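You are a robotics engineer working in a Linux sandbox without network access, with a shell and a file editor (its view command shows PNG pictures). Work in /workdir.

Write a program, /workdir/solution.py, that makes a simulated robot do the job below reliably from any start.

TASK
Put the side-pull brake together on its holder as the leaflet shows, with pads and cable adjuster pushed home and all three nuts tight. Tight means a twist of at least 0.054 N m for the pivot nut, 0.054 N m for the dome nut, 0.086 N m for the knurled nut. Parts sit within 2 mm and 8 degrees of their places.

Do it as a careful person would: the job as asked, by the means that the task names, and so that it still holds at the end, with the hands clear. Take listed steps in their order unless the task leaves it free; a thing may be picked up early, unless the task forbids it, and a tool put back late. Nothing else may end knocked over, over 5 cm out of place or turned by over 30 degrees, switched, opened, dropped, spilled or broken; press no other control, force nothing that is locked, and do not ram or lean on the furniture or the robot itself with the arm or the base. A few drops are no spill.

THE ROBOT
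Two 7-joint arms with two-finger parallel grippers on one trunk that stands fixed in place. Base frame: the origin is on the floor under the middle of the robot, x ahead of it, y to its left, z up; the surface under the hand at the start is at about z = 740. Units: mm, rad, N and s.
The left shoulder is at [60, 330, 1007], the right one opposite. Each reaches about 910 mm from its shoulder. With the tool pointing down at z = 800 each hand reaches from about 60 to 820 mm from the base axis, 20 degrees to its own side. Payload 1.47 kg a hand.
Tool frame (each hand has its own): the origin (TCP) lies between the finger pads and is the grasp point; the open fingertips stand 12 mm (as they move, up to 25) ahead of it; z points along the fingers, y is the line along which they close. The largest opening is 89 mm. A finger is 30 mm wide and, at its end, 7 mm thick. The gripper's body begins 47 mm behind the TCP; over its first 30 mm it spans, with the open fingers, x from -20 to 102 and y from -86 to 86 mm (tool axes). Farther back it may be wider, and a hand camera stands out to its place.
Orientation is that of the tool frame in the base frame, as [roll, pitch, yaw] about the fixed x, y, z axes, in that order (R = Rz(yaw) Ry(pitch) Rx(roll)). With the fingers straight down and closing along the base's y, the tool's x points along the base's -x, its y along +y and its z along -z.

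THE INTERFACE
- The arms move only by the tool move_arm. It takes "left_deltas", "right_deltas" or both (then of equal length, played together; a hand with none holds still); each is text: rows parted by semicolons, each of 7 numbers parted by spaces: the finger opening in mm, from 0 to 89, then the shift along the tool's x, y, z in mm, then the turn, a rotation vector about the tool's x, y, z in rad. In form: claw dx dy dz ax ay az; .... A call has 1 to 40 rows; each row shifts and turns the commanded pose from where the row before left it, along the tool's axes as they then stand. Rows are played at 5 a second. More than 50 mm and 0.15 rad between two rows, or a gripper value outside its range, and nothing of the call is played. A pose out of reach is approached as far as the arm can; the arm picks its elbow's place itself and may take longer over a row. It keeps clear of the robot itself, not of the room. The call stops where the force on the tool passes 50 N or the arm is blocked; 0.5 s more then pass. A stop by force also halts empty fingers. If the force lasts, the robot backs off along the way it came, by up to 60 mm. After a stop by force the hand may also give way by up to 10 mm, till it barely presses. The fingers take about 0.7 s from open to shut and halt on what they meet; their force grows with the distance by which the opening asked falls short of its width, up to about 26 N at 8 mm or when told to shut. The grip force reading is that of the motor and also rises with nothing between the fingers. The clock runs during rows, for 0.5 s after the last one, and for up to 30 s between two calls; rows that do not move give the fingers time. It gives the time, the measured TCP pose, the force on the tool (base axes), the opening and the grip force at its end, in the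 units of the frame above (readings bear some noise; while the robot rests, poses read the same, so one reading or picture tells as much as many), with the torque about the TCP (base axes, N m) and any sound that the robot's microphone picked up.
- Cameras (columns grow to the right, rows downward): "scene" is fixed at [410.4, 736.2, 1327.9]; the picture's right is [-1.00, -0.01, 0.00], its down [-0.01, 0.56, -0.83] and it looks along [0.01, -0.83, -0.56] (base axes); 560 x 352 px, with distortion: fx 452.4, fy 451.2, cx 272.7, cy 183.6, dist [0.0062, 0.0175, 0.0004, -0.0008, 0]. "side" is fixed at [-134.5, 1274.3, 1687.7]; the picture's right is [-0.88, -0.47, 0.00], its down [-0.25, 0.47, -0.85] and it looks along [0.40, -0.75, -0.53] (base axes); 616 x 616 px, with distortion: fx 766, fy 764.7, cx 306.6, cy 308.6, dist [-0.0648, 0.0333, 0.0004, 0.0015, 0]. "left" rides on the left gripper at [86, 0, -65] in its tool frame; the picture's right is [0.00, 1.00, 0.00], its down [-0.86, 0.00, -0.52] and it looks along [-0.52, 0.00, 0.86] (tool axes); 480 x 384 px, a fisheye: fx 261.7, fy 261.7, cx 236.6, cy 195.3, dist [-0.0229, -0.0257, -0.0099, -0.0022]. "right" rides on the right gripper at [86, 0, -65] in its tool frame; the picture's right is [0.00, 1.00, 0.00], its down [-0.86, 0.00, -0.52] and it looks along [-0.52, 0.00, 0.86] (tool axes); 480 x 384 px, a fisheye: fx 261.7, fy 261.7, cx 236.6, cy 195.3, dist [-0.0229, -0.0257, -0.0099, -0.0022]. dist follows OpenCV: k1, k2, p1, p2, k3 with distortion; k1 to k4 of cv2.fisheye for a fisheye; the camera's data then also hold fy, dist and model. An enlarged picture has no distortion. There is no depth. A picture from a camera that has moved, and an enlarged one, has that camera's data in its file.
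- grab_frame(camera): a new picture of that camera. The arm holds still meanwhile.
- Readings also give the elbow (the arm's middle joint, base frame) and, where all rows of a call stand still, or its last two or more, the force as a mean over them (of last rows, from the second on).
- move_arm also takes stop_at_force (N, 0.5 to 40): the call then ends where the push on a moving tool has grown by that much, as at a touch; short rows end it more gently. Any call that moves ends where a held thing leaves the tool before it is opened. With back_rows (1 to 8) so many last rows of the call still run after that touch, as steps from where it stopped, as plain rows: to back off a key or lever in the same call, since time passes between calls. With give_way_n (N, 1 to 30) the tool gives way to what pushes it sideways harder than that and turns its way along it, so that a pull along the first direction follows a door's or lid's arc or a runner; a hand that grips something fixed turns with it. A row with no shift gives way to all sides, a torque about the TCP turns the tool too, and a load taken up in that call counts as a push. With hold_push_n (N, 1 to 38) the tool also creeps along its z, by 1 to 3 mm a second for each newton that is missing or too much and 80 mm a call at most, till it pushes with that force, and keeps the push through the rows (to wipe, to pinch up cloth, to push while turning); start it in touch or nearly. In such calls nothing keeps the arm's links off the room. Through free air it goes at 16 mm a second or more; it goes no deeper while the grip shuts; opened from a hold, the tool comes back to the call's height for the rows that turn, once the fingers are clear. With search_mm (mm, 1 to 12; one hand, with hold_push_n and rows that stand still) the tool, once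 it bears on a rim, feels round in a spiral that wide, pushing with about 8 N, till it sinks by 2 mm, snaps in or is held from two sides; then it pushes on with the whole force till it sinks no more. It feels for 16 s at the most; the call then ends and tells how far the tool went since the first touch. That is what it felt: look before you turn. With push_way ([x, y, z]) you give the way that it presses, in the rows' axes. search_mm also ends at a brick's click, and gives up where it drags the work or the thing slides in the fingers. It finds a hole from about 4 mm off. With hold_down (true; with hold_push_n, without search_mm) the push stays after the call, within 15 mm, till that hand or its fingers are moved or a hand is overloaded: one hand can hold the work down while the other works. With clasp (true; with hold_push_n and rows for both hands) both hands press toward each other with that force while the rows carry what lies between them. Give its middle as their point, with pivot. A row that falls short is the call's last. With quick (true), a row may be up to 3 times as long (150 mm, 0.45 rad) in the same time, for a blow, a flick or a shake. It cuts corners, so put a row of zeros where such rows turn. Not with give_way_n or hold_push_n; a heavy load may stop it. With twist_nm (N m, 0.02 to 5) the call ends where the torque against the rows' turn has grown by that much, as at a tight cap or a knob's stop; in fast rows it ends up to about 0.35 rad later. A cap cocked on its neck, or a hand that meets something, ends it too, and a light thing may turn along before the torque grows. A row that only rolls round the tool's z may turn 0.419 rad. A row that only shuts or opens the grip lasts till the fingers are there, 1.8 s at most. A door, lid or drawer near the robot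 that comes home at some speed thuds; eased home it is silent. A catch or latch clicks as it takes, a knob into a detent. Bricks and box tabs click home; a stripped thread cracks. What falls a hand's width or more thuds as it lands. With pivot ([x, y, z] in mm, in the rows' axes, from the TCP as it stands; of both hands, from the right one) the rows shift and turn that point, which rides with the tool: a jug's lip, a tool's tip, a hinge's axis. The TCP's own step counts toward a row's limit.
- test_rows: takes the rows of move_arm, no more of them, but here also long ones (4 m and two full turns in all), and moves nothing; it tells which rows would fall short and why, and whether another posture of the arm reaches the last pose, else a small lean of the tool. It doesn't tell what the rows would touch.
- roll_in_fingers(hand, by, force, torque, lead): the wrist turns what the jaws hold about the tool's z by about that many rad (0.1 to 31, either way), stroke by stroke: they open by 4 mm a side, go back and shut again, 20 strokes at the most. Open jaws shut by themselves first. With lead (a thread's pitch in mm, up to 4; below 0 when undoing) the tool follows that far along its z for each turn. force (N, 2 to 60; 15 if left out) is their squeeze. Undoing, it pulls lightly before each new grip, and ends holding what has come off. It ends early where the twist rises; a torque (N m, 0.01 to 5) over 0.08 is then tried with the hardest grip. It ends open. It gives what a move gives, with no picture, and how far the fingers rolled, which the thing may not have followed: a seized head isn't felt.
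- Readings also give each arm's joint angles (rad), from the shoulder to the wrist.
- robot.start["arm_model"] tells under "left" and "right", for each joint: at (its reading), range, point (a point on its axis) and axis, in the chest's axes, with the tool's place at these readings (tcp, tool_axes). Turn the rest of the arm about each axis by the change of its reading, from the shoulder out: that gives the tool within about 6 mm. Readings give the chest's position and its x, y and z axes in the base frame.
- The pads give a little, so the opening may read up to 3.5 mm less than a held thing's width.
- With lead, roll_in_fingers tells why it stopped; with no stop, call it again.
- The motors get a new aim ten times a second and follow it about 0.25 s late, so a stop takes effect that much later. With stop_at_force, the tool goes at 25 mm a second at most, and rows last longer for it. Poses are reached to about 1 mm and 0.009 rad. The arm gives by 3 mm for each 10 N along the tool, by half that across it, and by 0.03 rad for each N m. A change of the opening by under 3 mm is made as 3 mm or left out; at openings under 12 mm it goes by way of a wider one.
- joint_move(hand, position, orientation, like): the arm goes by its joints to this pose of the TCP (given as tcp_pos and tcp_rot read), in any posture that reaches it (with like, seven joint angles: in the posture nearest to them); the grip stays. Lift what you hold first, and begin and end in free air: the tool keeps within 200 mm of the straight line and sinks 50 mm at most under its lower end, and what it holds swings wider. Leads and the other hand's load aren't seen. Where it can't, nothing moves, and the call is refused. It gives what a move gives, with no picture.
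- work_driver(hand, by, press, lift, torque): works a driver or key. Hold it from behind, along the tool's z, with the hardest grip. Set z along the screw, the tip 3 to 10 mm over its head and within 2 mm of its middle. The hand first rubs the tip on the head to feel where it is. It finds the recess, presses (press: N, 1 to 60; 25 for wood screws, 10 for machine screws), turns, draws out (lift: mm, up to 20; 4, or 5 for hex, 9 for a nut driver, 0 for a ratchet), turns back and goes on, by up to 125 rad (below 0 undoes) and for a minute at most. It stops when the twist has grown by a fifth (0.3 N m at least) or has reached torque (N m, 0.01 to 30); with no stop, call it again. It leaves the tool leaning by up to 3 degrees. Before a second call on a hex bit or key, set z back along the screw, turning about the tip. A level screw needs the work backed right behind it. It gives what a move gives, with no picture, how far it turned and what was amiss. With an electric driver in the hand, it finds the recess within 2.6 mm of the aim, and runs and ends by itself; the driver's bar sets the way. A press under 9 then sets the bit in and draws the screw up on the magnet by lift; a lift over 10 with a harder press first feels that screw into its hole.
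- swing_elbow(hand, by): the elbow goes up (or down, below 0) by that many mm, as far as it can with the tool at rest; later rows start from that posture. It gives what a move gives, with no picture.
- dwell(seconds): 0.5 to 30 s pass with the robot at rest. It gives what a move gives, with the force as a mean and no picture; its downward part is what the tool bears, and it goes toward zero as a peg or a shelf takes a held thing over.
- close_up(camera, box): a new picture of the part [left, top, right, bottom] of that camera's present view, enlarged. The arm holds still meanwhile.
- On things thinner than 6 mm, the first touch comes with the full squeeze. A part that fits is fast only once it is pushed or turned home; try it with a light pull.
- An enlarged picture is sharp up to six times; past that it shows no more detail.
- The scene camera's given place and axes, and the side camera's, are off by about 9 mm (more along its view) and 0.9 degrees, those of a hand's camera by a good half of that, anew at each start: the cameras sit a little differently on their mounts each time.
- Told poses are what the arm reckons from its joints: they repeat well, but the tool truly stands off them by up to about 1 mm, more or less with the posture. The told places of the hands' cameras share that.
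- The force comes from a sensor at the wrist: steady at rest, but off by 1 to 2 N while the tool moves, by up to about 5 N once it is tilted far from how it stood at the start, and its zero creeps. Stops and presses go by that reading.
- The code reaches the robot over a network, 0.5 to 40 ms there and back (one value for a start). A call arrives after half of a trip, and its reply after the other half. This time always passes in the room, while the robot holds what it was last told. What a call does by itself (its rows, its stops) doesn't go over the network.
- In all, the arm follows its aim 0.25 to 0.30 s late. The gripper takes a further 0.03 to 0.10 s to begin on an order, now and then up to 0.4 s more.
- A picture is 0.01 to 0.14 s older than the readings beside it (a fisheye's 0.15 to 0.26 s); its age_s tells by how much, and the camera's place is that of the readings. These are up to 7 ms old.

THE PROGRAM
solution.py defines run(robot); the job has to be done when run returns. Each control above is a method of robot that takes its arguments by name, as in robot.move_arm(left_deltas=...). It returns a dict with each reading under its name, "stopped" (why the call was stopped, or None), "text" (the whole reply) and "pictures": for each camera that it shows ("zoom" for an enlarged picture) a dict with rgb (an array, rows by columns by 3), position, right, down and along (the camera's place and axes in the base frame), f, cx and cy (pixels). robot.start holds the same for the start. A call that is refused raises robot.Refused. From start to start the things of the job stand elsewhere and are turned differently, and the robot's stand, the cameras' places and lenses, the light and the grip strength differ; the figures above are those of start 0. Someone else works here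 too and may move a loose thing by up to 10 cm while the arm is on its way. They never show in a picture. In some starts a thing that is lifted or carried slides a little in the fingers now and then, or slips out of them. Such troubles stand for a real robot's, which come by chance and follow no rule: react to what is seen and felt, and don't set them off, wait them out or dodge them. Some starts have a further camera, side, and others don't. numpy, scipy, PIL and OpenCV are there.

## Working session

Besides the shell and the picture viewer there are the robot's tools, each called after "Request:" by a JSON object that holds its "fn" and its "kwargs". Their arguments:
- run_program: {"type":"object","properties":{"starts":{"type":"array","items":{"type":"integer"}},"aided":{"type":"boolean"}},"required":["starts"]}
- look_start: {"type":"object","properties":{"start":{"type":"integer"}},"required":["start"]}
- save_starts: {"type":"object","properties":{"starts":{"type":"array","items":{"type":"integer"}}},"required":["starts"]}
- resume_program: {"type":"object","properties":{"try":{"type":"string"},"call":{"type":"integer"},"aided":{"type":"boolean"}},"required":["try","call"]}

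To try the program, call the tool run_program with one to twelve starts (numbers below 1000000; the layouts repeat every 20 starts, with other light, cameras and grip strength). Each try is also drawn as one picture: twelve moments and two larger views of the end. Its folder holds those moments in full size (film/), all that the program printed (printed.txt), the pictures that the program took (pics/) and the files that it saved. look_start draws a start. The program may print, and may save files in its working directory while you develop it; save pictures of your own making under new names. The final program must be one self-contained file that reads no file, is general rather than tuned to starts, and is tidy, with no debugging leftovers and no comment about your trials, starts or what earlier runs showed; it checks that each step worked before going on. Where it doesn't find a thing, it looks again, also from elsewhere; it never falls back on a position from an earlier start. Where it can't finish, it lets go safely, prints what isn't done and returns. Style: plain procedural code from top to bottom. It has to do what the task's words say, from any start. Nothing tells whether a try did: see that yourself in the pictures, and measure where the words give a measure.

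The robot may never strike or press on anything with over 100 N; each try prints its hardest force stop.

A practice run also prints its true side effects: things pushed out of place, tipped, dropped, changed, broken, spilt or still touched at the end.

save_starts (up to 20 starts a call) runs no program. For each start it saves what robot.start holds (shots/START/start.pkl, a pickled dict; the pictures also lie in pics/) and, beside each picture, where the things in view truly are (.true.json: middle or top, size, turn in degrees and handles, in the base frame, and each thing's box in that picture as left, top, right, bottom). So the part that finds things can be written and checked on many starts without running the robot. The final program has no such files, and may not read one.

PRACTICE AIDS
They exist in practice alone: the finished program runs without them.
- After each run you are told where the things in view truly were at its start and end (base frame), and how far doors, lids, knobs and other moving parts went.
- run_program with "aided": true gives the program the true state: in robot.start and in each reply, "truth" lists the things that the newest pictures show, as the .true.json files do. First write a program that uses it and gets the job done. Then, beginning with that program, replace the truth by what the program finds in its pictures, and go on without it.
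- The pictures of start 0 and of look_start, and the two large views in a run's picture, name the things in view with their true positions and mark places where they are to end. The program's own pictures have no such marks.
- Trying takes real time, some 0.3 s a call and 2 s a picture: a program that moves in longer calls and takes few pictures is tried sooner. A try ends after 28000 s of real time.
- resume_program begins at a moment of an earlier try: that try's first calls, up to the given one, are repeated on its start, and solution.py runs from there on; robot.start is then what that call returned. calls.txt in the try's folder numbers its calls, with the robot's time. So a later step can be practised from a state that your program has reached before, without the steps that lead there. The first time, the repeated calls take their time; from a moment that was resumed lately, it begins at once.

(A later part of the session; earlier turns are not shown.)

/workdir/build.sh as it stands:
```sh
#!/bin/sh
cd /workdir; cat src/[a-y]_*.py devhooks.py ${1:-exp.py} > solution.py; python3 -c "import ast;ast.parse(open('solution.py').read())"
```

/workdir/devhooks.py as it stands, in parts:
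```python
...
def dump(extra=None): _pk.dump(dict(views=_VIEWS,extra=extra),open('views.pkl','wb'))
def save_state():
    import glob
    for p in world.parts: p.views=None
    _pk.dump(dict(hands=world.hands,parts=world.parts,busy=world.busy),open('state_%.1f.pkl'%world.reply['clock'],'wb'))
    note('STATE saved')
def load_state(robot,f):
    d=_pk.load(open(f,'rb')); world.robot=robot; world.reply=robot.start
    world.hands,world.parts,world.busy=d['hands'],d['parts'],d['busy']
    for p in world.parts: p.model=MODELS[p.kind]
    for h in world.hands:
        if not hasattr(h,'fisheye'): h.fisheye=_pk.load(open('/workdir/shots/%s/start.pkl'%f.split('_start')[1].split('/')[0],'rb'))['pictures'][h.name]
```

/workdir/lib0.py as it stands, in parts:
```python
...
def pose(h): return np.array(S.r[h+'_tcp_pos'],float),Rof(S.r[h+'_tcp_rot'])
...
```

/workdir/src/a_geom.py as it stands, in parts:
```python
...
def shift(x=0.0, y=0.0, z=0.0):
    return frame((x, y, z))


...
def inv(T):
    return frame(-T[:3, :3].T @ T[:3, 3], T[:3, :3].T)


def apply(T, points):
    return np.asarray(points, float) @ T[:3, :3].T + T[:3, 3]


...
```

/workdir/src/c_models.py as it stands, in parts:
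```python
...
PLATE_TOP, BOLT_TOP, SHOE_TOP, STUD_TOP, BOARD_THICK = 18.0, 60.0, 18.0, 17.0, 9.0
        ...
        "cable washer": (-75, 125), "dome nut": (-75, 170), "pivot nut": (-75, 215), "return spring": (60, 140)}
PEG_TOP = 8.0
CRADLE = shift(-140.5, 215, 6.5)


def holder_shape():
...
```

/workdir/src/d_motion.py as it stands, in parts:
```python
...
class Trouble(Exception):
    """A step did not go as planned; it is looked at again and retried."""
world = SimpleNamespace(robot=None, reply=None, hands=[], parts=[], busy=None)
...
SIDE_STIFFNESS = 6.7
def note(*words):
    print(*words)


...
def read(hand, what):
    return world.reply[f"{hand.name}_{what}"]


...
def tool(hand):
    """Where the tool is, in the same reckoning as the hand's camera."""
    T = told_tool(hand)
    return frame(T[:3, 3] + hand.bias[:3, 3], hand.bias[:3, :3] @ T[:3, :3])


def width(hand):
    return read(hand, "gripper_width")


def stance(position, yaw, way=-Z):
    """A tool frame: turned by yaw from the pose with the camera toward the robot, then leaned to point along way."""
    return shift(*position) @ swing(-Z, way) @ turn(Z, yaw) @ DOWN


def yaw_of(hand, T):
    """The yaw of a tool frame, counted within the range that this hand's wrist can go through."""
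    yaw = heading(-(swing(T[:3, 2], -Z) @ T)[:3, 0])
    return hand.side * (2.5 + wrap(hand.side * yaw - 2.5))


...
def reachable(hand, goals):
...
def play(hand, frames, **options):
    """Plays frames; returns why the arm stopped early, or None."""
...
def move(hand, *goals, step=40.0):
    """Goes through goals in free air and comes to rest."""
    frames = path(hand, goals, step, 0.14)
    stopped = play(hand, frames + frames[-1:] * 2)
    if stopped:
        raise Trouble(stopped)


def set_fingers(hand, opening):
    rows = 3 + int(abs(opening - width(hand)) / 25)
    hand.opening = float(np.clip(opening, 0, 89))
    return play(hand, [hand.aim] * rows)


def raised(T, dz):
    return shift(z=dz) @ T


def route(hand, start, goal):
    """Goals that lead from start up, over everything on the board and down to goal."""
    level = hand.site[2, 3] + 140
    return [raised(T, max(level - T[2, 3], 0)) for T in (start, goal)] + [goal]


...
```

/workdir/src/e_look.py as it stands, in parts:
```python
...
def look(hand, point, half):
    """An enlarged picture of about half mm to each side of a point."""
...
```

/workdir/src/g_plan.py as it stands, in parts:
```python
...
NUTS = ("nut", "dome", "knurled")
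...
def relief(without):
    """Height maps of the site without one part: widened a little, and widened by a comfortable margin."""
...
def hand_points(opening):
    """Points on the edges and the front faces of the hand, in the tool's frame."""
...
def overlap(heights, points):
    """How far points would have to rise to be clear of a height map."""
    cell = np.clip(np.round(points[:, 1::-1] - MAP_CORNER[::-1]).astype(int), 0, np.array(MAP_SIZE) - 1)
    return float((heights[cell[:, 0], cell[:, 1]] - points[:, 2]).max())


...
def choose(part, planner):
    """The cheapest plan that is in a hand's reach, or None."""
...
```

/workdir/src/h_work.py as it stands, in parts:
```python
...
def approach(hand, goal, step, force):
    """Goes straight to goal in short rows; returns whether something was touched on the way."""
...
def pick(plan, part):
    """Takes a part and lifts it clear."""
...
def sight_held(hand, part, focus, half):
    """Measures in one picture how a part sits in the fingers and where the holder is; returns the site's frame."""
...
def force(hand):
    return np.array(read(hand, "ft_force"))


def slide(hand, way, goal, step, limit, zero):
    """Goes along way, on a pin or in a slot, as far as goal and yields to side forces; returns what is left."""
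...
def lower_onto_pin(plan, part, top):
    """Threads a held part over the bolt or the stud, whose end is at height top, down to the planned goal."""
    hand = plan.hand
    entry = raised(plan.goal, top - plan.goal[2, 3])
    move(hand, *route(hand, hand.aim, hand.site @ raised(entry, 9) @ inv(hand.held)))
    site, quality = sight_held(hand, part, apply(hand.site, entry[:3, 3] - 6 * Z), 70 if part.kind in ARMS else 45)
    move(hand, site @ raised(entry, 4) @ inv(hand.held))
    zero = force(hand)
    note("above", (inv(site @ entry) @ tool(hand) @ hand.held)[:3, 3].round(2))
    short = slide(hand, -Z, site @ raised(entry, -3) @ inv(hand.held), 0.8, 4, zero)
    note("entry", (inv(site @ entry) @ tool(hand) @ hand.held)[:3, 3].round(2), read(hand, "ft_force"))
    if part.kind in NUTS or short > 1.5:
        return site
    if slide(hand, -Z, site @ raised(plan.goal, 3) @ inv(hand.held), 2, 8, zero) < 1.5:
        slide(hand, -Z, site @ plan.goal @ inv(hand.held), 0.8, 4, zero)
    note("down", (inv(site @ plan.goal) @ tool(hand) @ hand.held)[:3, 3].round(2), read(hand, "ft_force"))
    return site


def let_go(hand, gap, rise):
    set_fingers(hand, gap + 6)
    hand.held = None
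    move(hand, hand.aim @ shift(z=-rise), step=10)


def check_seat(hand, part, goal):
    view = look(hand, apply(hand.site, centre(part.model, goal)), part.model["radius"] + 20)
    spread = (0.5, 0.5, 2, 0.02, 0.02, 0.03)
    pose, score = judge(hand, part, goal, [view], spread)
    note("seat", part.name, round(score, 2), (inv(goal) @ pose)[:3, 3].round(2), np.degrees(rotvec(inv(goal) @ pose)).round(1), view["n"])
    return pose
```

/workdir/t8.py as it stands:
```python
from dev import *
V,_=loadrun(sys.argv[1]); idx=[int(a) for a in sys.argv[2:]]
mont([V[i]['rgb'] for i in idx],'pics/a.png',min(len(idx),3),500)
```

```bash
cd /workdir && cat runs/018_start2/log.txt | cut -c1-300
```

```text
485 press [-0.69 -0.04 56.23] [-0.9  0.5  2.6]
487 press [-0.69 -0.04 56.23] [-0.3 -0.1  0.5]
489 stroke None 0.17 [-1.18  0.13 55.93] [-2.5  0.9  0.7] [-0.01, 0.02, 0.02] 10.0 ["left joints allow a turn about the tool's z of: [0.524, -6.109]"]
495  regrip [-1.16 -0.02 55.83] [-0.4  0.4  0.2] 10.0
500 stroke None 0.16 [ 0.02  0.51 54.83] [2.8 0.9 0.2] [-0.02, -0.06, 0.02] 10.0 ["left joints allow a turn about the tool's z of: [0.524, -6.109]"]
506  regrip [-0.91  0.36 55.43] [0.4 0.6 0.1] 10.0
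511 stroke None 0.15 [-0.42  0.2  54.43] [-0.1  0.9  0. ] [0.0, -0.03, 0.02] 10.0 ["left joints allow a turn about the tool's z of: [0.524, -6.109]"]
517  regrip [-0.88 -0.31 54.33] [-1.4  0.5  0.5] 10.0
522 stroke None 0.13 [ 0.4   0.34 53.43] [ 3.3  0.4 -0.1] [0.0, -0.12, 0.01] 10.0 ["left joints allow a turn about the tool's z of: [0.524, -6.109]"]
528  regrip [-0.59  0.16 54.33] [-1.5  0.6  0.3] 10.0
532 stroke None 0.12 [-0.39  0.13 53.33] [ 2.1 -0.9  0.2] [-0.02, -0.11, 0.02] 10.0 ["left joints allow a turn about the tool's z of: [0.524, -6.109]"]
539  regrip [-0.84 -0.15 53.73] [ 1.2 -2.   0.5] 10.0
545 stroke None 0.1 [ 0.11  0.21 52.83] [2.  1.6 0.1] [0.0, -0.07, 0.02] 10.0 ["left joints allow a turn about the tool's z of: [0.524, -6.109]"]
551  regrip [-0.91 -0.13 52.63] [-0.3  0.1 -0.1] 10.0
556 stroke None 0.08 [ 0.25  0.04 51.63] [2.9 0.7 0.2] [0.0, -0.09, 0.02] 10.0 ["left joints allow a turn about the tool's z of: [0.524, -6.109]"]
562  regrip [-1.05 -0.37 52.33] [-0.1  0.1  0.1] 10.0
567 stroke None 0.07 [ 0.05  0.33 51.23] [ 2.9  0.8 -0.1] [-0.05, -0.14, 0.02] 10.0 ["left joints allow a turn about the tool's z of: [0.524, -6.283]"]
573  regrip [-0.66 -0.05 51.23] [ 0.5 -0.3 -0.2] 10.0
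579 stroke None 0.05 [-0.26 -0.12 50.23] [ 0.2 -0.2  0.1] [-0.06, -0.05, 0.01] 10.0 ["left joints allow a turn about the tool's z of: [0.524, -6.283]"]
586  regrip [-1.11 -0.17 51.03] [ 0.5 -0.3 -0.1] 10.0
589 stroke stopped in row 14 (left hand): the torque grew by the amount asked; the commanded pose is now the measured one 1.74 [-0.51  0.51 50.53] [0.3 1.3 0. ] [-0.01, 0.05, -0.05] 10.0 ["left joints allow a turn about the tool's z of: [2.094, -4.538]", 'stopped in row 14 (left hand): the torque gr
594 STATE saved
596 0.025 10.0 [-0.03, -0.03, 0.07] [-0.3 -0.3  0.1] ["left joints allow a turn about the tool's z of: [3.142, -3.491]"]
598 0.049 10.0 [-0.04, -0.06, 0.07] [-0.6  0.1 -0.1] ["left joints allow a turn about the tool's z of: [3.142, -3.491]"]
599 0.082 10.0 [-0.02, -0.04, 0.1] [-0.3 -0.1  0.1] ["left joints allow a turn about the tool's z of: [3.142, -3.665]"]
600 0.114 10.0 [-0.03, -0.05, 0.1] [-0.3  0.3  0.1] ["left joints allow a turn about the tool's z of: [3.142, -3.665]"]
601 0.143 10.0 [-0.03, -0.02, 0.1] [-0.1  0.2  0. ] ["left joints allow a turn about the tool's z of: [2.967, -3.665]"]
602 0.171 10.0 [0.01, -0.04, 0.1] [-0.2  0.   0.2] ["left joints allow a turn about the tool's z of: [2.967, -3.665]"]
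604 0.203 10.0 [0.02, -0.04, 0.1] [-0.5  0.3  0.1] ["left joints allow a turn about the tool's z of: [2.967, -3.665]"]
605 0.232 10.4 [-0.01, -0.04, 0.15] [-0.3 -0.1  0.1] ["left joints allow a turn about the tool's z of: [2.967, -3.665]"]
606 0.26 10.4 [-0.04, 0.05, 0.17] [ 0.1 -0.2 -0.2] ["left joints allow a turn about the tool's z of: [2.967, -3.84]"]
607 0.29 10.4 [-0.02, -0.01, 0.23] [ 0.1 -0.5  0.1] ["left joints allow a turn about the tool's z of: [2.793, -3.84]"]
608 0.316 10.4 [-0.02, 0.01, 0.21] [-0.1 -0.1  0. ] ["left joints allow a turn about the tool's z of: [2.793, -3.84]"]
609 0.348 10.8 [-0.02, -0.04, 0.2] [-0.1 -0.1  0.2] ["left joints allow a turn about the tool's z of: [2.793, -3.84]"]
610 0.377 10.8 [-0.04, -0.03, 0.21] [-0.1 -0.1  0.2] ["left joints allow a turn about the tool's z of: [2.793, -3.84]"]
612 0.407 10.8 [-0.05, 0.01, 0.19] [0.  0.  0.1] ["left joints allow a turn about the tool's z of: [2.793, -3.84]"]
613 0.438 11.2 [-0.06, 0.01, 0.19] [0.  0.1 0.3] ["left joints allow a turn about the tool's z of: [2.793, -4.014]"]
614 0.472 11.2 [-0.03, -0.01, 0.18] [-0.1 -0.2  0. ] ["left joints allow a turn about the tool's z of: [2.618, -4.014]"]
615 0.5 11.2 [0.03, 0.02, 0.16] [ 0.  -0.5  0. ] ["left joints allow a turn about the tool's z of: [2.618, -4.014]"]
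616 0.533 11.2 [-0.01, -0.02, 0.15] [-0.1 -0.5 -0.1] ["left joints allow a turn about the tool's z of: [2.618, -4.014]"]
618 0.559 11.2 [-0.03, 0.02, 0.15] [-0.1  0.  -0.1] ["left joints allow a turn about the tool's z of: [2.618, -4.014]"]
619 0.59 11.6 [-0.01, 0.0, 0.14] [-0.1  0.   0.1] ["left joints allow a turn about the tool's z of: [2.618, -4.014]"]
620 0.649 11.6 [-0.04, -0.05, 0.12] [0.  0.1 0. ] ["left joints allow a turn about the tool's z of: [2.443, -4.189]"]
621 0.711 11.6 [-0.01, -0.04, 0.1] [-0.2 -0.1  0.2] ["left joints allow a turn about the tool's z of: [2.443, -4.189]"]
622 0.776 11.6 [0.0, -0.03, 0.07] [-0.3 -0.6  0.3] ["left joints allow a turn about the tool's z of: [2.443, -4.189]"]
623 0.829 11.6 [0.01, -0.03, 0.06] [-0.3 -0.6 -0.2] ["left joints allow a turn about the tool's z of: [2.269, -4.363]"]
624 0.898 11.2 [-0.06, 0.0, 0.02] [ 0.1 -2.4 -0.1] ["left joints allow a turn about the tool's z of: [2.269, -4.363]"]
626 0.955 11.2 [0.01, 0.0, 0.01] [-0.4 -1.1  0.2] ["left joints allow a turn about the tool's z of: [2.269, -4.363]"]
627 1.013 10.8 [-0.03, 0.0, -0.01] [-0.5  0.1  0.1] ["left joints allow a turn about the tool's z of: [2.094, -4.538]"]
628 1.076 10.8 [-0.02, 0.0, -0.03] [ 0.  -0.3  0. ] ["left joints allow a turn about the tool's z of: [2.094, -4.538]"]
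629 1.137 10.4 [-0.05, 0.02, -0.03] [ 0.   0.  -0.2] ["left joints allow a turn about the tool's z of: [2.094, -4.712]"]
630 1.192 10.0 [0.0, -0.02, 0.05] [-0.3 -0.2  0.1] ["left joints allow a turn about the tool's z of: [1.92, -4.712]"]
631 1.252 10.0 [0.01, 0.02, 0.11] [-0.2 -0.1  0. ] ["left joints allow a turn about the tool's z of: [1.92, -4.712]"]
633 1.308 10.4 [-0.04, -0.01, 0.19] [-0.5  0.   0.3] ["left joints allow a turn about the tool's z of: [1.92, -4.887]"]
634 1.368 10.4 [-0.02, -0.07, 0.22] [-0.6 -0.3  0.1] ["left joints allow a turn about the tool's z of: [1.745, -4.887]"]
635 1.426 10.8 [-0.03, -0.02, 0.21] [-0.4  0.1 -0.2] ["left joints allow a turn about the tool's z of: [1.745, -4.887]"]
636 1.485 11.2 [0.04, -0.01, 0.18] [-0.4 -0.4 -0.3] ["left joints allow a turn about the tool's z of: [1.745, -5.061]"]
637 1.55 11.2 [-0.05, -0.02, 0.16] [-0.4  0.1  0.3] ["left joints allow a turn about the tool's z of: [1.571, -5.061]"]
638 1.611 11.2 [-0.05, -0.04, 0.13] [-0.1 -2.4  0.2] ["left joints allow a turn about the tool's z of: [1.571, -5.061]"]
640 1.669 11.6 [-0.03, 0.01, 0.13] [ 0.1 -0.1  0.1] ["left joints allow a turn about the tool's z of: [1.571, -5.236]"]
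641 1.733 11.6 [-0.03, -0.01, 0.11] [0.  0.1 0.1] ["left joints allow a turn about the tool's z of: [1.396, -5.236]"]
642 1.796 11.6 [0.01, 0.03, 0.09] [ 0.  -0.2 -0.2] ["left joints allow a turn about the tool's z of: [1.396, -5.236]"]
```

```bash
cd /workdir
cat >> src/h_work.py <<'E'


def stroke_range(hand, part, at, opening):
    """The widest span of yaws through which the open hand can turn round a nut at tool position at."""
    heights, points = relief(part)[0], hand_points(opening)
    yaws = np.sort(hand.side * np.arange(0.1, 4.7, 0.1))
    clash = np.array([max(overlap(heights, apply(inv(hand.site) @ stance(at, yaw), points)), 0) for yaw in yaws])
    spans = sorted(((i, j) for i in range(len(yaws)) for j in range(i + 8, len(yaws))),
                   key=lambda s: 30 * clash[s[0]:s[1] + 1].max() + s[0] - s[1])
    for i, j in spans[:200:7]:
        here = hand.aim[:3, 3]
        if reachable(hand, [stance(here, yaws[i] - 0.15), stance(here, yaws[j] + 0.15)]):
            return yaws[i], yaws[j]
    raise Trouble("the wrist has no room to turn")


def twist(hand):
    return read(hand, "moment")[2]


def screw_down(plan, part, site, zero):
    """Turns a nut that sits on its thread, stroke by stroke, till it is tight; ends with the fingers open."""
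    hand, wanted = plan.hand, TIGHT[part.kind]
    at, lowest = hand.aim[:3, 3].copy(), (site @ plan.goal @ inv(hand.held))[2, 3]
    loose, period = plan.gap + (4.5 if part.kind == "knurled" else 6), 0.1 if part.kind == "knurled" else np.pi / 3
    low, high = stroke_range(hand, part, (*at[:2], lowest), loose)
    note("range", low, high, at[2] - lowest)
    rest, turned = twist(hand), 0.0
    while turned < 2 * np.pi * (THREAD[part.kind] + 2.5):
        yaw = yaw_of(hand, hand.aim)
        steps = np.linspace(0, 1, int((yaw - low) / 0.2) + 2)[1:] * max(yaw - low, 0)
        stopped = play(hand, [stance((*at[:2], max(at[2] - s / (2 * np.pi), lowest)), yaw - s) for s in steps],
                       twist_nm=0.05)
        made = yaw - yaw_of(hand, tool(hand))
        at[2], turned, yaw = max(at[2] - made / (2 * np.pi), lowest), turned + made, yaw - made
        note("stroke", stopped and stopped[:70], round(turned, 2), round(at[2] - lowest, 1), (force(hand) - zero).round(1), twist(hand), width(hand))
        while stopped and yaw > low - 0.1 and twist(hand) - rest < 1.6 * wanted and turned < 99:
            yaw, turned = yaw - 0.03, turned + 0.03
            play(hand, [stance(at, yaw)] * 2)
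            note("  fine", twist(hand), width(hand))
        tight = twist(hand) - rest >= 1.6 * wanted
        set_fingers(hand, loose)
        if tight:
            return turned
        back = int((high - yaw) / period) * period
        rest = twist(hand)
        play(hand, [stance(at, yaw + s * back) for s in np.r_[np.linspace(0, 1, int(back / 0.38) + 2)[1:], 1, 1]])
        set_fingers(hand, 0)
        at[:2] += 0.5 * (force(hand) - zero)[:2] / SIDE_STIFFNESS
    raise Trouble(f"the {part.name} does not come tight")
E
python3 - <<'E'
s=open('/workdir/src/c_models.py').read()
s=s.replace("PEG_TOP = 8.0\n","PEG_TOP = 8.0\nTIGHT = {\"nut\": 0.054, \"dome\": 0.054, \"knurled\": 0.086}\nTHREAD = {\"nut\": 6, \"dome\": 4, \"knurled\": 6}\n")
open('/workdir/src/c_models.py','w').write(s)
s=open('/workdir/src/h_work.py').read()
s=s.replace('''    if part.kind in NUTS or short > 1.5:
        return site
''','''    if part.kind in NUTS:
        slide(hand, -Z, site @ raised(entry, -6) @ inv(hand.held), 0.5, 3, zero)
        note("thread", (inv(site @ entry) @ tool(hand) @ hand.held)[:3, 3].round(2), read(hand, "ft_force"))
        return screw_down(plan, part, site, zero)
    if short > 1.5:
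        return site
''')
open('/workdir/src/h_work.py','w').write(s)
E
grep -n "state_\|59[0-9]\.[0-9] s" runs/018_start2/calls.txt; ls runs/018_start2/*.pkl
cat > exp.py <<'E'
import glob
def snd(): return [l for l in world.reply['text'].split('\n') if not l.startswith(('left','right','clock','chest'))]
def plan_for(part):
    plan=choose(part,fitting_plans)
    note('PLAN',part.name,plan.hand.name,round(plan.cost,1),plan.opening,plan.grip[:3,3].round(1),'yaws',round(yaw_of(plan.hand,part.pose@plan.grip),2),round(yaw_of(plan.hand,plan.goal@plan.grip),2),plan.goal[2,3].round(1))
    return plan
def run(robot):
    try:
        load_state(robot,glob.glob('/workdir/runs/018_start2/state_59*.pkl')[0])
        hand=world.hands[1]; P=world.parts
        move(hand,raised(hand.aim,45)); hand.held=None
        P[7].pose=P[7].seat; P[7].fitted=True
        part=P[8]; plan=plan_for(part); pick(plan,part); lower_onto_pin(plan,part,BOLT_TOP); let_go(plan.hand,plan.gap,45)
        part.pose=check_seat(plan.hand,part,part.seat); part.pose=part.seat; part.fitted=True
        save_state()
        part=P[9]; plan=plan_for(part); pick(plan,part); hand=plan.hand
        entry=raised(plan.goal,32)
        move(hand, *route(hand, hand.aim, hand.site @ raised(entry, 6) @ inv(hand.held)))
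        site,_=sight_held(hand,part,apply(hand.site,entry[:3,3]+8*Z),45)
        save_state()
        move(hand, site @ raised(entry, 3) @ inv(hand.held))
        look(hand,apply(hand.site,entry[:3,3]),20)
        zero=force(hand)
        for k in range(26):
            t=approach(hand,raised(hand.aim,-1.5),0.5,5)
            note(t,(inv(site@entry)@tool(hand)@hand.held)[:3,3].round(2),(force(hand)-zero).round(1),read(hand,'moment'),snd())
            if t and force(hand)[2]>1 and k>3: break
        look(hand,apply(hand.site,entry[:3,3]),25)
    finally: dump()
E
./build.sh
```

```text
386:386 590.5 s move_arm
387:387 593.8 s move_arm
388:388 593.9 s close_up
389:389 595.3 s move_arm
390:390 596.5 s move_arm
391:391 597.6 s move_arm
392:392 598.8 s move_arm
runs/018_start2/state_593.8.pkl
runs/018_start2/views.pkl
```

Request:
{"fn": "resume_program", "kwargs": {"try": "018_start2", "call": 387}}

```text
start 2: the program ran to its end; ended at 790 s after 140 calls; force stops 0; side effects: brk pad1 is still touched; picture: runs/019_start2/film.png
truly, at the start (base frame, mm): pivot spacer middle [634.0, 170.0, 753.0], turned 36.0 degrees; return spring middle [585.0, 170.0, 760.0], turned -90.0 degrees; brass washer middle [520.0, 245.0, 758.0], turned -90.0 degrees; red brake arm middle [590.0, -148.0, 759.0], turned -24.0 degrees; nylon washer middle [520.0, 200.0, 758.0], turned -90.0 degrees; silver brake arm middle [414.0, -212.0, 751.0], turned 6.0 degrees; brass washer middle [520.0, 155.0, 758.0], turned -90.0 degrees; brake pad middle [344.0, 96.0, 761.0], turned -37.0 degrees; brake pad middle [516.0, 124.0, 770.0], turned -23.0 degrees; cable adjuster middle [392.0, 245.0, 755.0], turned -90.0 degrees; cable washer middle [460.0, 155.0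, 758.0], turned -90.0 degrees; pivot nut middle [460.0, 245.0, 759.0], turned -90.0 degrees; dome nut middle [460.0, 200.0, 762.0], turned -90.0 degrees; knurled nut middle [430.0, 9.0, 753.0], turned 36.0 degrees; brake holder middle [521.0, 36.0, 779.0], turned -90.0 degrees; brake board middle [495.0, 30.0, 758.0], turned -90.0 degrees
truly, at the end (base frame, mm): pivot spacer middle [535.0, 29.0, 771.0], turned 75.0 degrees; return spring middle [526.0, 29.0, 778.0], turned -89.0 degrees; red brake arm middle [510.0, 41.0, 784.0], turned -89.0 degrees; nylon washer middle [536.0, 29.0, 790.0], turned -180.0 degrees; silver brake arm middle [523.0, 56.0, 784.0], turned -90.0 degrees; brass washer middle [535.0, 29.0, 797.0], turned -58.0 degrees; brake pad middle [344.0, 96.0, 761.0], turned -37.0 degrees; brake pad middle [484.0, 10.0, 790.0], turned -89.0 degrees; cable adjuster middle [393.0, 245.0, 756.0], turned -90.0 degrees; cable washer middle [460.0, 155.0, 758.0], turned -90.0 degrees; pivot nut middle [535.0, 29.0, 802.0], turned -171.0 degrees; dome nut middle [535.0, 29.0, 810.0], turned -176.0 degrees; knurled nut middle [430.0, 9.0, 753.0], turned 36.0 degrees; brake holder middle [521.0, 35.0, 779.0], turned -90.0 degrees; brake board middle [495.0, 30.0, 758.0], turned -90.0 degrees; brake leaflet middle [802.0, 26.0, 873.0], turned -94.0 degrees
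```

```bash
cd /workdir && cat runs/019_start2/log.txt | cut -c1-200; python3 t8.py runs/019_start2 1 2 3 4 5 6
```

```text
595 PLAN dome nut left 0.0 18 [ 0.   0.  25.4] yaws 3.14 1.57 55.0
599 hover dome nut 0.56 [-0.3  0.2  0. ] 0
606 reached False [0.16 0.35 0.03] [0.0, 0.2, 0.1]
607 closed 10.0 10 28.4 [0.0, 0.1, 0.2]
614 held dome nut [-0.45 -0.06 -0.  ] [-0.  -0.2 -0. ] 0.65 site [-0.13 -0.22 -0.54] 0.58 1
616 above [ 0.41 -0.08  4.17]
619 slide True 2.37 [ 0.   0.5 -0.2]
621 slide True 2.37 [0.3 0.3 0. ]
624 slide True 2.37 [0.1 0.2 0.1]
626 slide True 2.37 [0.1 0.2 0.2]
626 entry [ 0.34 -0.26 -0.63] [-0.1, 0.2, 0.3]
628 slide True 5.37 [0.  0.1 0. ]
631 slide True 5.37 [0.5 0.2 0.2]
633 slide True 5.37 [0.2 0.3 0.2]
636 slide True 5.37 [0.4 0.2 0.2]
636 thread [ 0.34 -0.31 -0.63] [0.2, 0.2, 0.3]
636 range 0.1 4.6 4.365785573922608
638 stroke None 1.47 4.1 [-2.8  1.7  1.5] 0.03 10.0
650 stroke None 5.66 3.5 [2.5 1.  0.1] 0.02 10.0
661 stroke None 9.85 2.8 [ 2.3  1.1 -0.2] 0.02 10.0
672 stroke None 14.04 2.1 [ 2.2  1.1 -0.2] 0.02 10.0
683 stroke None 18.23 1.5 [ 4.8  0.2 -0.1] 0.03 10.0
694 stroke None 22.42 0.8 [ 2.7  2.4 -0.3] 0.01 10.0
704 stroke stopped in row 14 (left hand): the torque grew by the amount asked; th 24.89 0.4 [-0.1  1.5 -0.2] -0.03 10.0
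705   fine 0.06 10.0
706   fine 0.07 10.0
707   fine 0.09 10.0
708   fine 0.08 10.0
709   fine 0.09 10.0
710   fine 0.08 10.0
711   fine 0.11 10.0
715 seat dome nut 0.0 [-0.18 -0.06 -0.41] [ 0.   0.  -0.1] 2
715 STATE saved
715 PLAN red arm's pad left 1.4 21 [ 0.   0.  58.6] yaws 1.16 0.01 20.0
719 hover red arm's pad 0.91 [-0.3 -1.  -0. ] 3
725 reached False [ 0.45 -0.12 -0.42] [0.1, 0.2, -0.1]
727 closed 12.3 13 27.0 [0.2, 0.2, 0.0]
733 held red arm's pad [-0.19 -0.14  0.  ] [-0.1 -0.4  0.4] 0.68 site [ 0.26 -0.75 -0.65] 0.57 4
733 STATE saved
737 False [-0.1   0.14  0.82] [ 0.1 -0.3  0. ] [0.03, 0.01, 0.01] []
739 False [-0.3   0.05 -0.18] [-0.1 -0.3  0.3] [0.01, -0.01, 0.01] []
741 False [-0.2   0.14 -1.18] [ 0.1 -0.1 -0.2] [-0.02, 0.02, 0.01] []
743 False [ 0.26  0.04 -2.98] [-0.6 -0.7  1.1] [-0.03, 0.04, 0.01] []
745 False [ 0.26  0.14 -4.28] [ 0.  -0.3  0.2] [0.01, 0.02, 0.01] []
747 False [ 0.16 -0.06 -6.28] [0.1 0.  0.1] [-0.02, 0.02, 0.01] []
749 False [ 0.27  0.14 -7.38] [0. 0. 0.] [-0.03, 0.0, 0.02] []
752 False [ 0.17  0.04 -9.38] [-0.2 -0.1  0.1] [-0.02, -0.02, 0.01] []
754 False [  0.27   0.24 -10.48] [-0.2 -0.3  0.3] [0.02, -0.02, 0.01] []
756 False [  0.37   0.03 -12.28] [ 0.  -0.1  0.1] [-0.01, 0.01, 0.01] []
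758 False [ -0.03   0.04 -13.38] [-0.1 -0.2  0. ] [0.0, 0.0, 0.01] []
760 False [  0.47   0.03 -15.68] [0.1 0.1 0.2] [-0.04, 0.02, 0.01] []
762 False [  0.47  -0.07 -16.48] [0.1 0.  0.4] [-0.03, 0.02, 0.02] []
764 False [  0.48   0.13 -18.68] [-0.1  0.   0.1] [-0.03, 0.0, 0.01] []
766 False [  0.48  -0.07 -19.78] [-0.2  0.   0.1] [-0.03, -0.02, 0.01] []
769 False [  0.48  -0.17 -21.68] [-0.1  0.1  0. ] [-0.05, 0.0, 0.02] []
771 False [  0.38   0.03 -22.68] [-0.1  0.4  0.3] [-0.09, 0.0, 0.02] []
773 False [  0.59   0.22 -24.78] [ 0.1 -0.1 -0.3] [-0.01, 0.03, 0.01] []
775 False [  0.69   0.22 -25.68] [-0.2  0.2  0. ] [-0.05, -0.01, 0.01] []
777 False [  0.49   0.02 -26.78] [0.  0.  0.1] [-0.03, 0.02, 0.02] []
779 False [  0.69  -0.08 -28.98] [0.1 0.1 0.1] [-0.04, 0.02, 0.01] []
781 False [  0.69  -0.08 -29.88] [-0.2  0.   0.3] [-0.02, -0.02, 0.02] []
784 False [  0.79   0.02 -31.98] [-0.1  0.   0.1] [-0.02, 0.0, 0.02] []
786 False [  0.89   0.12 -32.08] [-0.1  0.   2.6] [-0.03, -0.01, 0.02] []
788 False [  0.85   0.22 -32.08] [-1.5 -0.2  6.3] [-0.01, 0.04, 0.01] []
790 False [  1.14   0.41 -32.18] [-2.1  0.9  8.6] [0.11, 0.1, 0.0] []
```

View /workdir/pics/a.png

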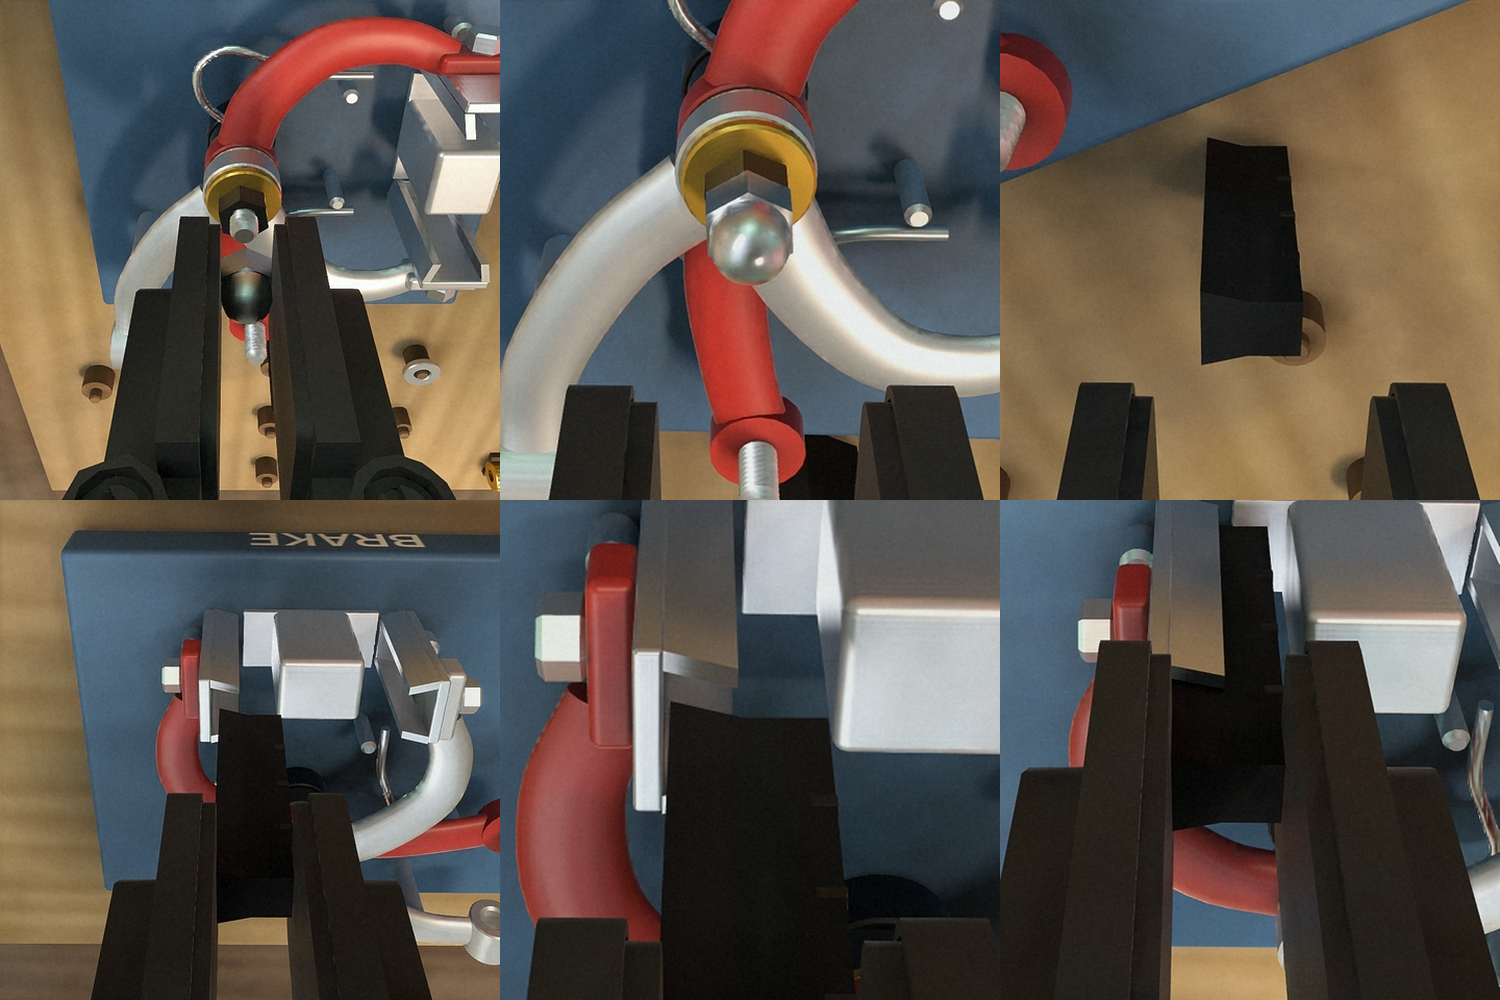

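```bash
cd /workdir && tail -2 runs/019_start2/calls.txt; ls runs/019_start2/*.pkl; cat > exp.py <<'E'
import glob
def snd(): return [l for l in world.reply['text'].split('\n') if not l.startswith(('left','right','clock','chest'))]
def run(robot):
    try:
        load_state(robot,glob.glob('/workdir/runs/019_start2/state_73*.pkl')[0])
        hand=world.hands[1]; P=world.parts; hand.aim=tool(hand)
        def say(t): note(t,(inv(hand.site)@tool(hand)@hand.held)[:3,3].round(2),force(hand),width(hand),snd())
        say('start')
        for k in range(14):
            play(hand,[raised(hand.aim,-1)]*3); say('down')
            if force(hand)[2]>33: break
        look(hand,apply(hand.site,(-52,-17,52)),25)
        hand.aim=tool(hand)
        for k in range(12):
            play(hand,[raised(hand.aim,1)]*3); say('up')
            if force(hand)[2]<-12: break
        look(hand,apply(hand.site,(-52,-17,52)),25)
    finally: dump()
E
./build.sh
```

```text
526 789.9 s move_arm
527 790.0 s close_up
runs/019_start2/state_715.3.pkl
runs/019_start2/state_733.0.pkl
runs/019_start2/views.pkl
```

Request:
{"fn": "resume_program", "kwargs": {"try": "019_start2", "call": 527}}

```text
start 2: the program ran to its end; ended at 820 s after 28 calls; force stops 0; side effects: brk pad1 is still touched; picture: runs/020_start2/film.png
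truly, at the start (base frame, mm): pivot spacer middle [634.0, 170.0, 753.0], turned 36.0 degrees; return spring middle [585.0, 170.0, 760.0], turned -90.0 degrees; brass washer middle [520.0, 245.0, 758.0], turned -90.0 degrees; red brake arm middle [590.0, -148.0, 759.0], turned -24.0 degrees; nylon washer middle [520.0, 200.0, 758.0], turned -90.0 degrees; silver brake arm middle [414.0, -212.0, 751.0], turned 6.0 degrees; brass washer middle [520.0, 155.0, 758.0], turned -90.0 degrees; brake pad middle [344.0, 96.0, 761.0], turned -37.0 degrees; brake pad middle [516.0, 124.0, 770.0], turned -23.0 degrees; cable adjuster middle [392.0, 245.0, 755.0], turned -90.0 degrees; cable washer middle [460.0, 155.0, 758.0], turned -90.0 degrees; pivot nut middle [460.0, 245.0, 759.0], turned -90.0 degrees; dome nut middle [460.0, 200.0, 762.0], turned -90.0 degrees; knurled nut middle [430.0, 9.0, 753.0], turned 36.0 degrees; brake holder middle [521.0, 36.0, 779.0], turned -90.0 degrees; brake board middle [495.0, 30.0, 758.0], turned -90.0 degrees
truly, at the end (base frame, mm): pivot spacer middle [537.0, 28.0, 771.0], turned 76.0 degrees; return spring middle [527.0, 28.0, 778.0], turned -88.0 degrees; red brake arm middle [511.0, 40.0, 784.0], turned -89.0 degrees; silver brake arm middle [525.0, 55.0, 784.0], turned -89.0 degrees; brass washer middle [537.0, 29.0, 798.0], turned -58.0 degrees; brake pad middle [344.0, 96.0, 761.0], turned -37.0 degrees; brake pad middle [486.0, 10.0, 790.0], turned -89.0 degrees; cable adjuster middle [393.0, 244.0, 756.0], turned -90.0 degrees; cable washer middle [461.0, 154.0, 758.0], turned -90.0 degrees; pivot nut middle [537.0, 28.0, 802.0], turned -171.0 degrees; dome nut middle [537.0, 28.0, 810.0], turned -175.0 degrees;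 knurled nut middle [431.0, 8.0, 753.0], turned 36.0 degrees; brake holder middle [523.0, 34.0, 779.0], turned -90.0 degrees; brake board middle [496.0, 29.0, 758.0], turned -90.0 degrees; brake leaflet middle [802.0, 26.0, 873.0], turned -94.0 degrees
```

```bash
cd /workdir && cat runs/020_start2/log.txt | cut -c1-200
```

```text
790 start [-51.67 -19.46  19.01] [-2.   1.   8.2] 12.3 ['3.47 times; it has an f, cx and cy of its own']
791 down [-51.57 -19.46  19.01] [-3.1  0.9 10.1] 12.3 []
792 down [-51.45 -19.67  19.01] [-2.5  0.8 11.3] 12.3 []
794 down [-51.45 -19.67  19.01] [-3.1  1.1 13.3] 12.3 []
795 down [-51.35 -19.77  19.01] [-3.8  1.8 15.3] 12.3 []
796 down [-51.3  -19.89  19.01] [-4.8  2.4 17.1] 12.3 []
797 down [-51.2  -19.99  19.01] [-5.5  3.  19.2] 12.3 []
798 down [-51.1  -20.09  19.01] [-6.5  3.5 21.4] 12.3 []
799 down [-50.7  -20.32  18.81] [-7.2  4.2 23.3] 12.3 []
800 down [-50.5  -20.42  18.81] [-8.1  4.6 25.1] 12.3 []
802 down [-50.4  -20.52  18.81] [-9.   5.3 26.9] 12.3 []
803 down [-50.14 -20.79  18.82] [-9.7  4.1 27.5] 12.3 []
804 down [-49.96 -20.79  18.72] [-9.1  4.6 29.7] 12.3 []
805 down [-49.66 -20.69  18.12] [-9.2  5.  30.2] 12.3 []
806 down [-49.56 -20.59  17.42] [-9.4  4.9 30.4] 12.3 []
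808 up [-49.3  -20.98  17.62] [-9.   4.5 30. ] 12.3 []
809 up [-49.32 -21.08  17.62] [-8.4  4.1 27.5] 12.3 []
810 up [-49.2  -20.98  17.62] [-5.8  3.  24.8] 12.3 []
811 up [-49.08 -20.98  17.62] [-4.9  2.4 22.7] 12.3 []
812 up [-49.08 -21.08  17.62] [-4.1  1.7 20.7] 12.3 []
813 up [-49.08 -21.08  17.62] [-3.1  1.4 18.7] 12.3 []
814 up [-49.08 -21.08  17.62] [-2.4  0.5 16.7] 12.3 []
816 up [-49.08 -20.98  17.62] [-1.2  0.1 14.9] 12.3 []
817 up [-49.08 -20.98  17.62] [-0.6 -0.3 12.8] 12.3 []
818 up [-49.08 -20.98  17.62] [ 0.4 -1.1 10.7] 12.3 []
819 up [-49.2  -20.98  17.62] [-0.6 -1.1  9.9] 12.3 []
820 up [-49.28 -20.78  17.62] [ 1.8 -1.7  7.3] 12.3 []
```

```bash
cd /workdir && cat > exp.py <<'E'
import glob
def snd(): return [l for l in world.reply['text'].split('\n') if not l.startswith(('left','right','clock','chest'))]
def run(robot):
    try:
        load_state(robot,glob.glob('/workdir/runs/019_start2/state_73*.pkl')[0])
        hand=world.hands[1]; P=world.parts; hand.aim=tool(hand)
        def z(): return (inv(hand.site)@tool(hand)@hand.held)[2,3]
        def say(t): note(t,(inv(hand.site)@tool(hand)@hand.held)[:3,3].round(2),force(hand),width(hand),snd())
        def step(dz):
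            f=force(hand); play(hand,[shift(*0.6*f[:2]/6.7,dz)@hand.aim]*3)
        for push in (0,15,24):
            for k in range(20):
                if force(hand)[2]>=push: break
                step(-2)
            say('pushed')
            for k in range(20):
                step(1.5 if force(hand)[2]<5 else 3); say('up')
                if force(hand)[2]<-8 or z()>23: break
    finally: dump()
E
./build.sh
```

```text
(no output)
```

Request:
{"fn": "resume_program", "kwargs": {"try": "019_start2", "call": 527}}

```text
start 2: the program ran to its end; ended at 837 s after 40 calls; force stops 0; side effects: brk pad1 is still touched; picture: runs/021_start2/film.png
truly, at the start (base frame, mm): pivot spacer middle [634.0, 170.0, 753.0], turned 36.0 degrees; return spring middle [585.0, 170.0, 760.0], turned -90.0 degrees; brass washer middle [520.0, 245.0, 758.0], turned -90.0 degrees; red brake arm middle [590.0, -148.0, 759.0], turned -24.0 degrees; nylon washer middle [520.0, 200.0, 758.0], turned -90.0 degrees; silver brake arm middle [414.0, -212.0, 751.0], turned 6.0 degrees; brass washer middle [520.0, 155.0, 758.0], turned -90.0 degrees; brake pad middle [344.0, 96.0, 761.0], turned -37.0 degrees; brake pad middle [516.0, 124.0, 770.0], turned -23.0 degrees; cable adjuster middle [392.0, 245.0, 755.0], turned -90.0 degrees; cable washer middle [460.0, 155.0, 758.0], turned -90.0 degrees; pivot nut middle [460.0, 245.0, 759.0], turned -90.0 degrees; dome nut middle [460.0, 200.0, 762.0], turned -90.0 degrees; knurled nut middle [430.0, 9.0, 753.0], turned 36.0 degrees; brake holder middle [521.0, 36.0, 779.0], turned -90.0 degrees; brake board middle [495.0, 30.0, 758.0], turned -90.0 degrees
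truly, at the end (base frame, mm): pivot spacer middle [535.0, 29.0, 771.0], turned 75.0 degrees; return spring middle [525.0, 29.0, 778.0], turned -91.0 degrees; red brake arm middle [510.0, 42.0, 786.0], turned -91.0 degrees; nylon washer middle [536.0, 29.0, 791.0], turned 180.0 degrees; silver brake arm middle [523.0, 56.0, 785.0], turned -90.0 degrees; brass washer middle [535.0, 29.0, 799.0], turned -59.0 degrees; brake pad middle [344.0, 96.0, 761.0], turned -37.0 degrees; brake pad middle [483.0, 13.0, 794.0], turned -89.0 degrees; cable adjuster middle [393.0, 245.0, 756.0], turned -90.0 degrees; cable washer middle [460.0, 155.0, 758.0], turned -90.0 degrees; dome nut middle [535.0, 29.0, 810.0], turned -176.0 degrees; knurled nut middle [430.0, 9.0, 753.0], turned 36.0 degrees; brake holder middle [521.0, 35.0, 779.0], turned -90.0 degrees; brake board middle [495.0, 30.0, 758.0], turned -90.0 degrees; brake leaflet middle [802.0, 26.0, 873.0], turned -94.0 degrees
```

```bash
cd /workdir && cat runs/021_start2/log.txt | cut -c1-200
```

```text
790 pushed [-51.67 -19.46  19.01] [-2.   1.   8.2] 12.3 ['3.47 times; it has an f, cx and cy of its own']
791 up [-51.89 -19.19  19.12] [ 1.2 -1.6  2.2] 12.3 []
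792 up [-52.37 -18.72  19.11] [-0.4 -0.1  0.8] 12.3 []
794 up [-52.17 -18.72  21.01] [ 0.1  0.  -0.4] 12.3 []
795 up [-52.17 -18.72  22.01] [ 0.  -0.2 -0.6] 12.3 []
796 up [-52.37 -18.52  23.81] [ 0.2  0.1 -0.3] 12.3 []
804 pushed [-51.46 -19.59  19.01] [-5.7  2.5 16.1] 12.3 []
805 up [-51.39 -19.59  19.02] [-1.7  0.9  9.6] 12.3 []
806 up [-51.57 -19.62  19.12] [ 0.5 -0.4  3.7] 12.3 []
808 up [-51.65 -19.26  19.12] [ 1.6 -1.2  2.5] 12.3 []
809 up [-53.07 -17.76  19.11] [ 0.  -0.1  0.6] 12.3 []
810 up [-53.17 -17.76  20.11] [ 0.  -0.2 -0.6] 12.3 []
811 up [-53.17 -17.76  22.41] [-0.2 -0.1 -0.2] 12.3 []
812 up [-53.17 -17.86  23.21] [-0.2  0.2 -0.3] 12.3 []
824 pushed [-51.71 -18.87  18.92] [-6.8  5.  26.9] 12.3 []
825 up [-51.57 -19.    18.82] [-2.9  1.9 21.9] 12.3 []
826 up [-51.55 -18.9   18.82] [-0.2 -0.1 15.7] 12.3 []
827 up [-51.85 -18.9   18.82] [ 2.  -1.5  9.9] 12.3 []
828 up [-52.65 -18.29  18.92] [ 3.5 -2.3  5.2] 12.3 []
830 up [-53.08 -17.54  19.02] [ 5.1 -2.4 -1. ] 12.3 []
831 up [-53.   -17.35  19.22] [ 5.  -3.4 -3.8] 12.3 []
832 up [-53.19 -17.39  19.92] [ 4.1 -2.1 -4.2] 12.3 []
833 up [-53.11 -17.1   20.51] [ 4.6 -1.8 -5.8] 12.3 []
834 up [-53.27 -16.68  21.81] [ 4.9 -0.7 -5.9] 12.3 []
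836 up [-53.01 -16.61  22.61] [ 3.7 -0.4 -5.9] 12.3 []
837 up [-52.61 -16.3   23.61] [ 4.5 -1.  -8.2] 12.3 []
```

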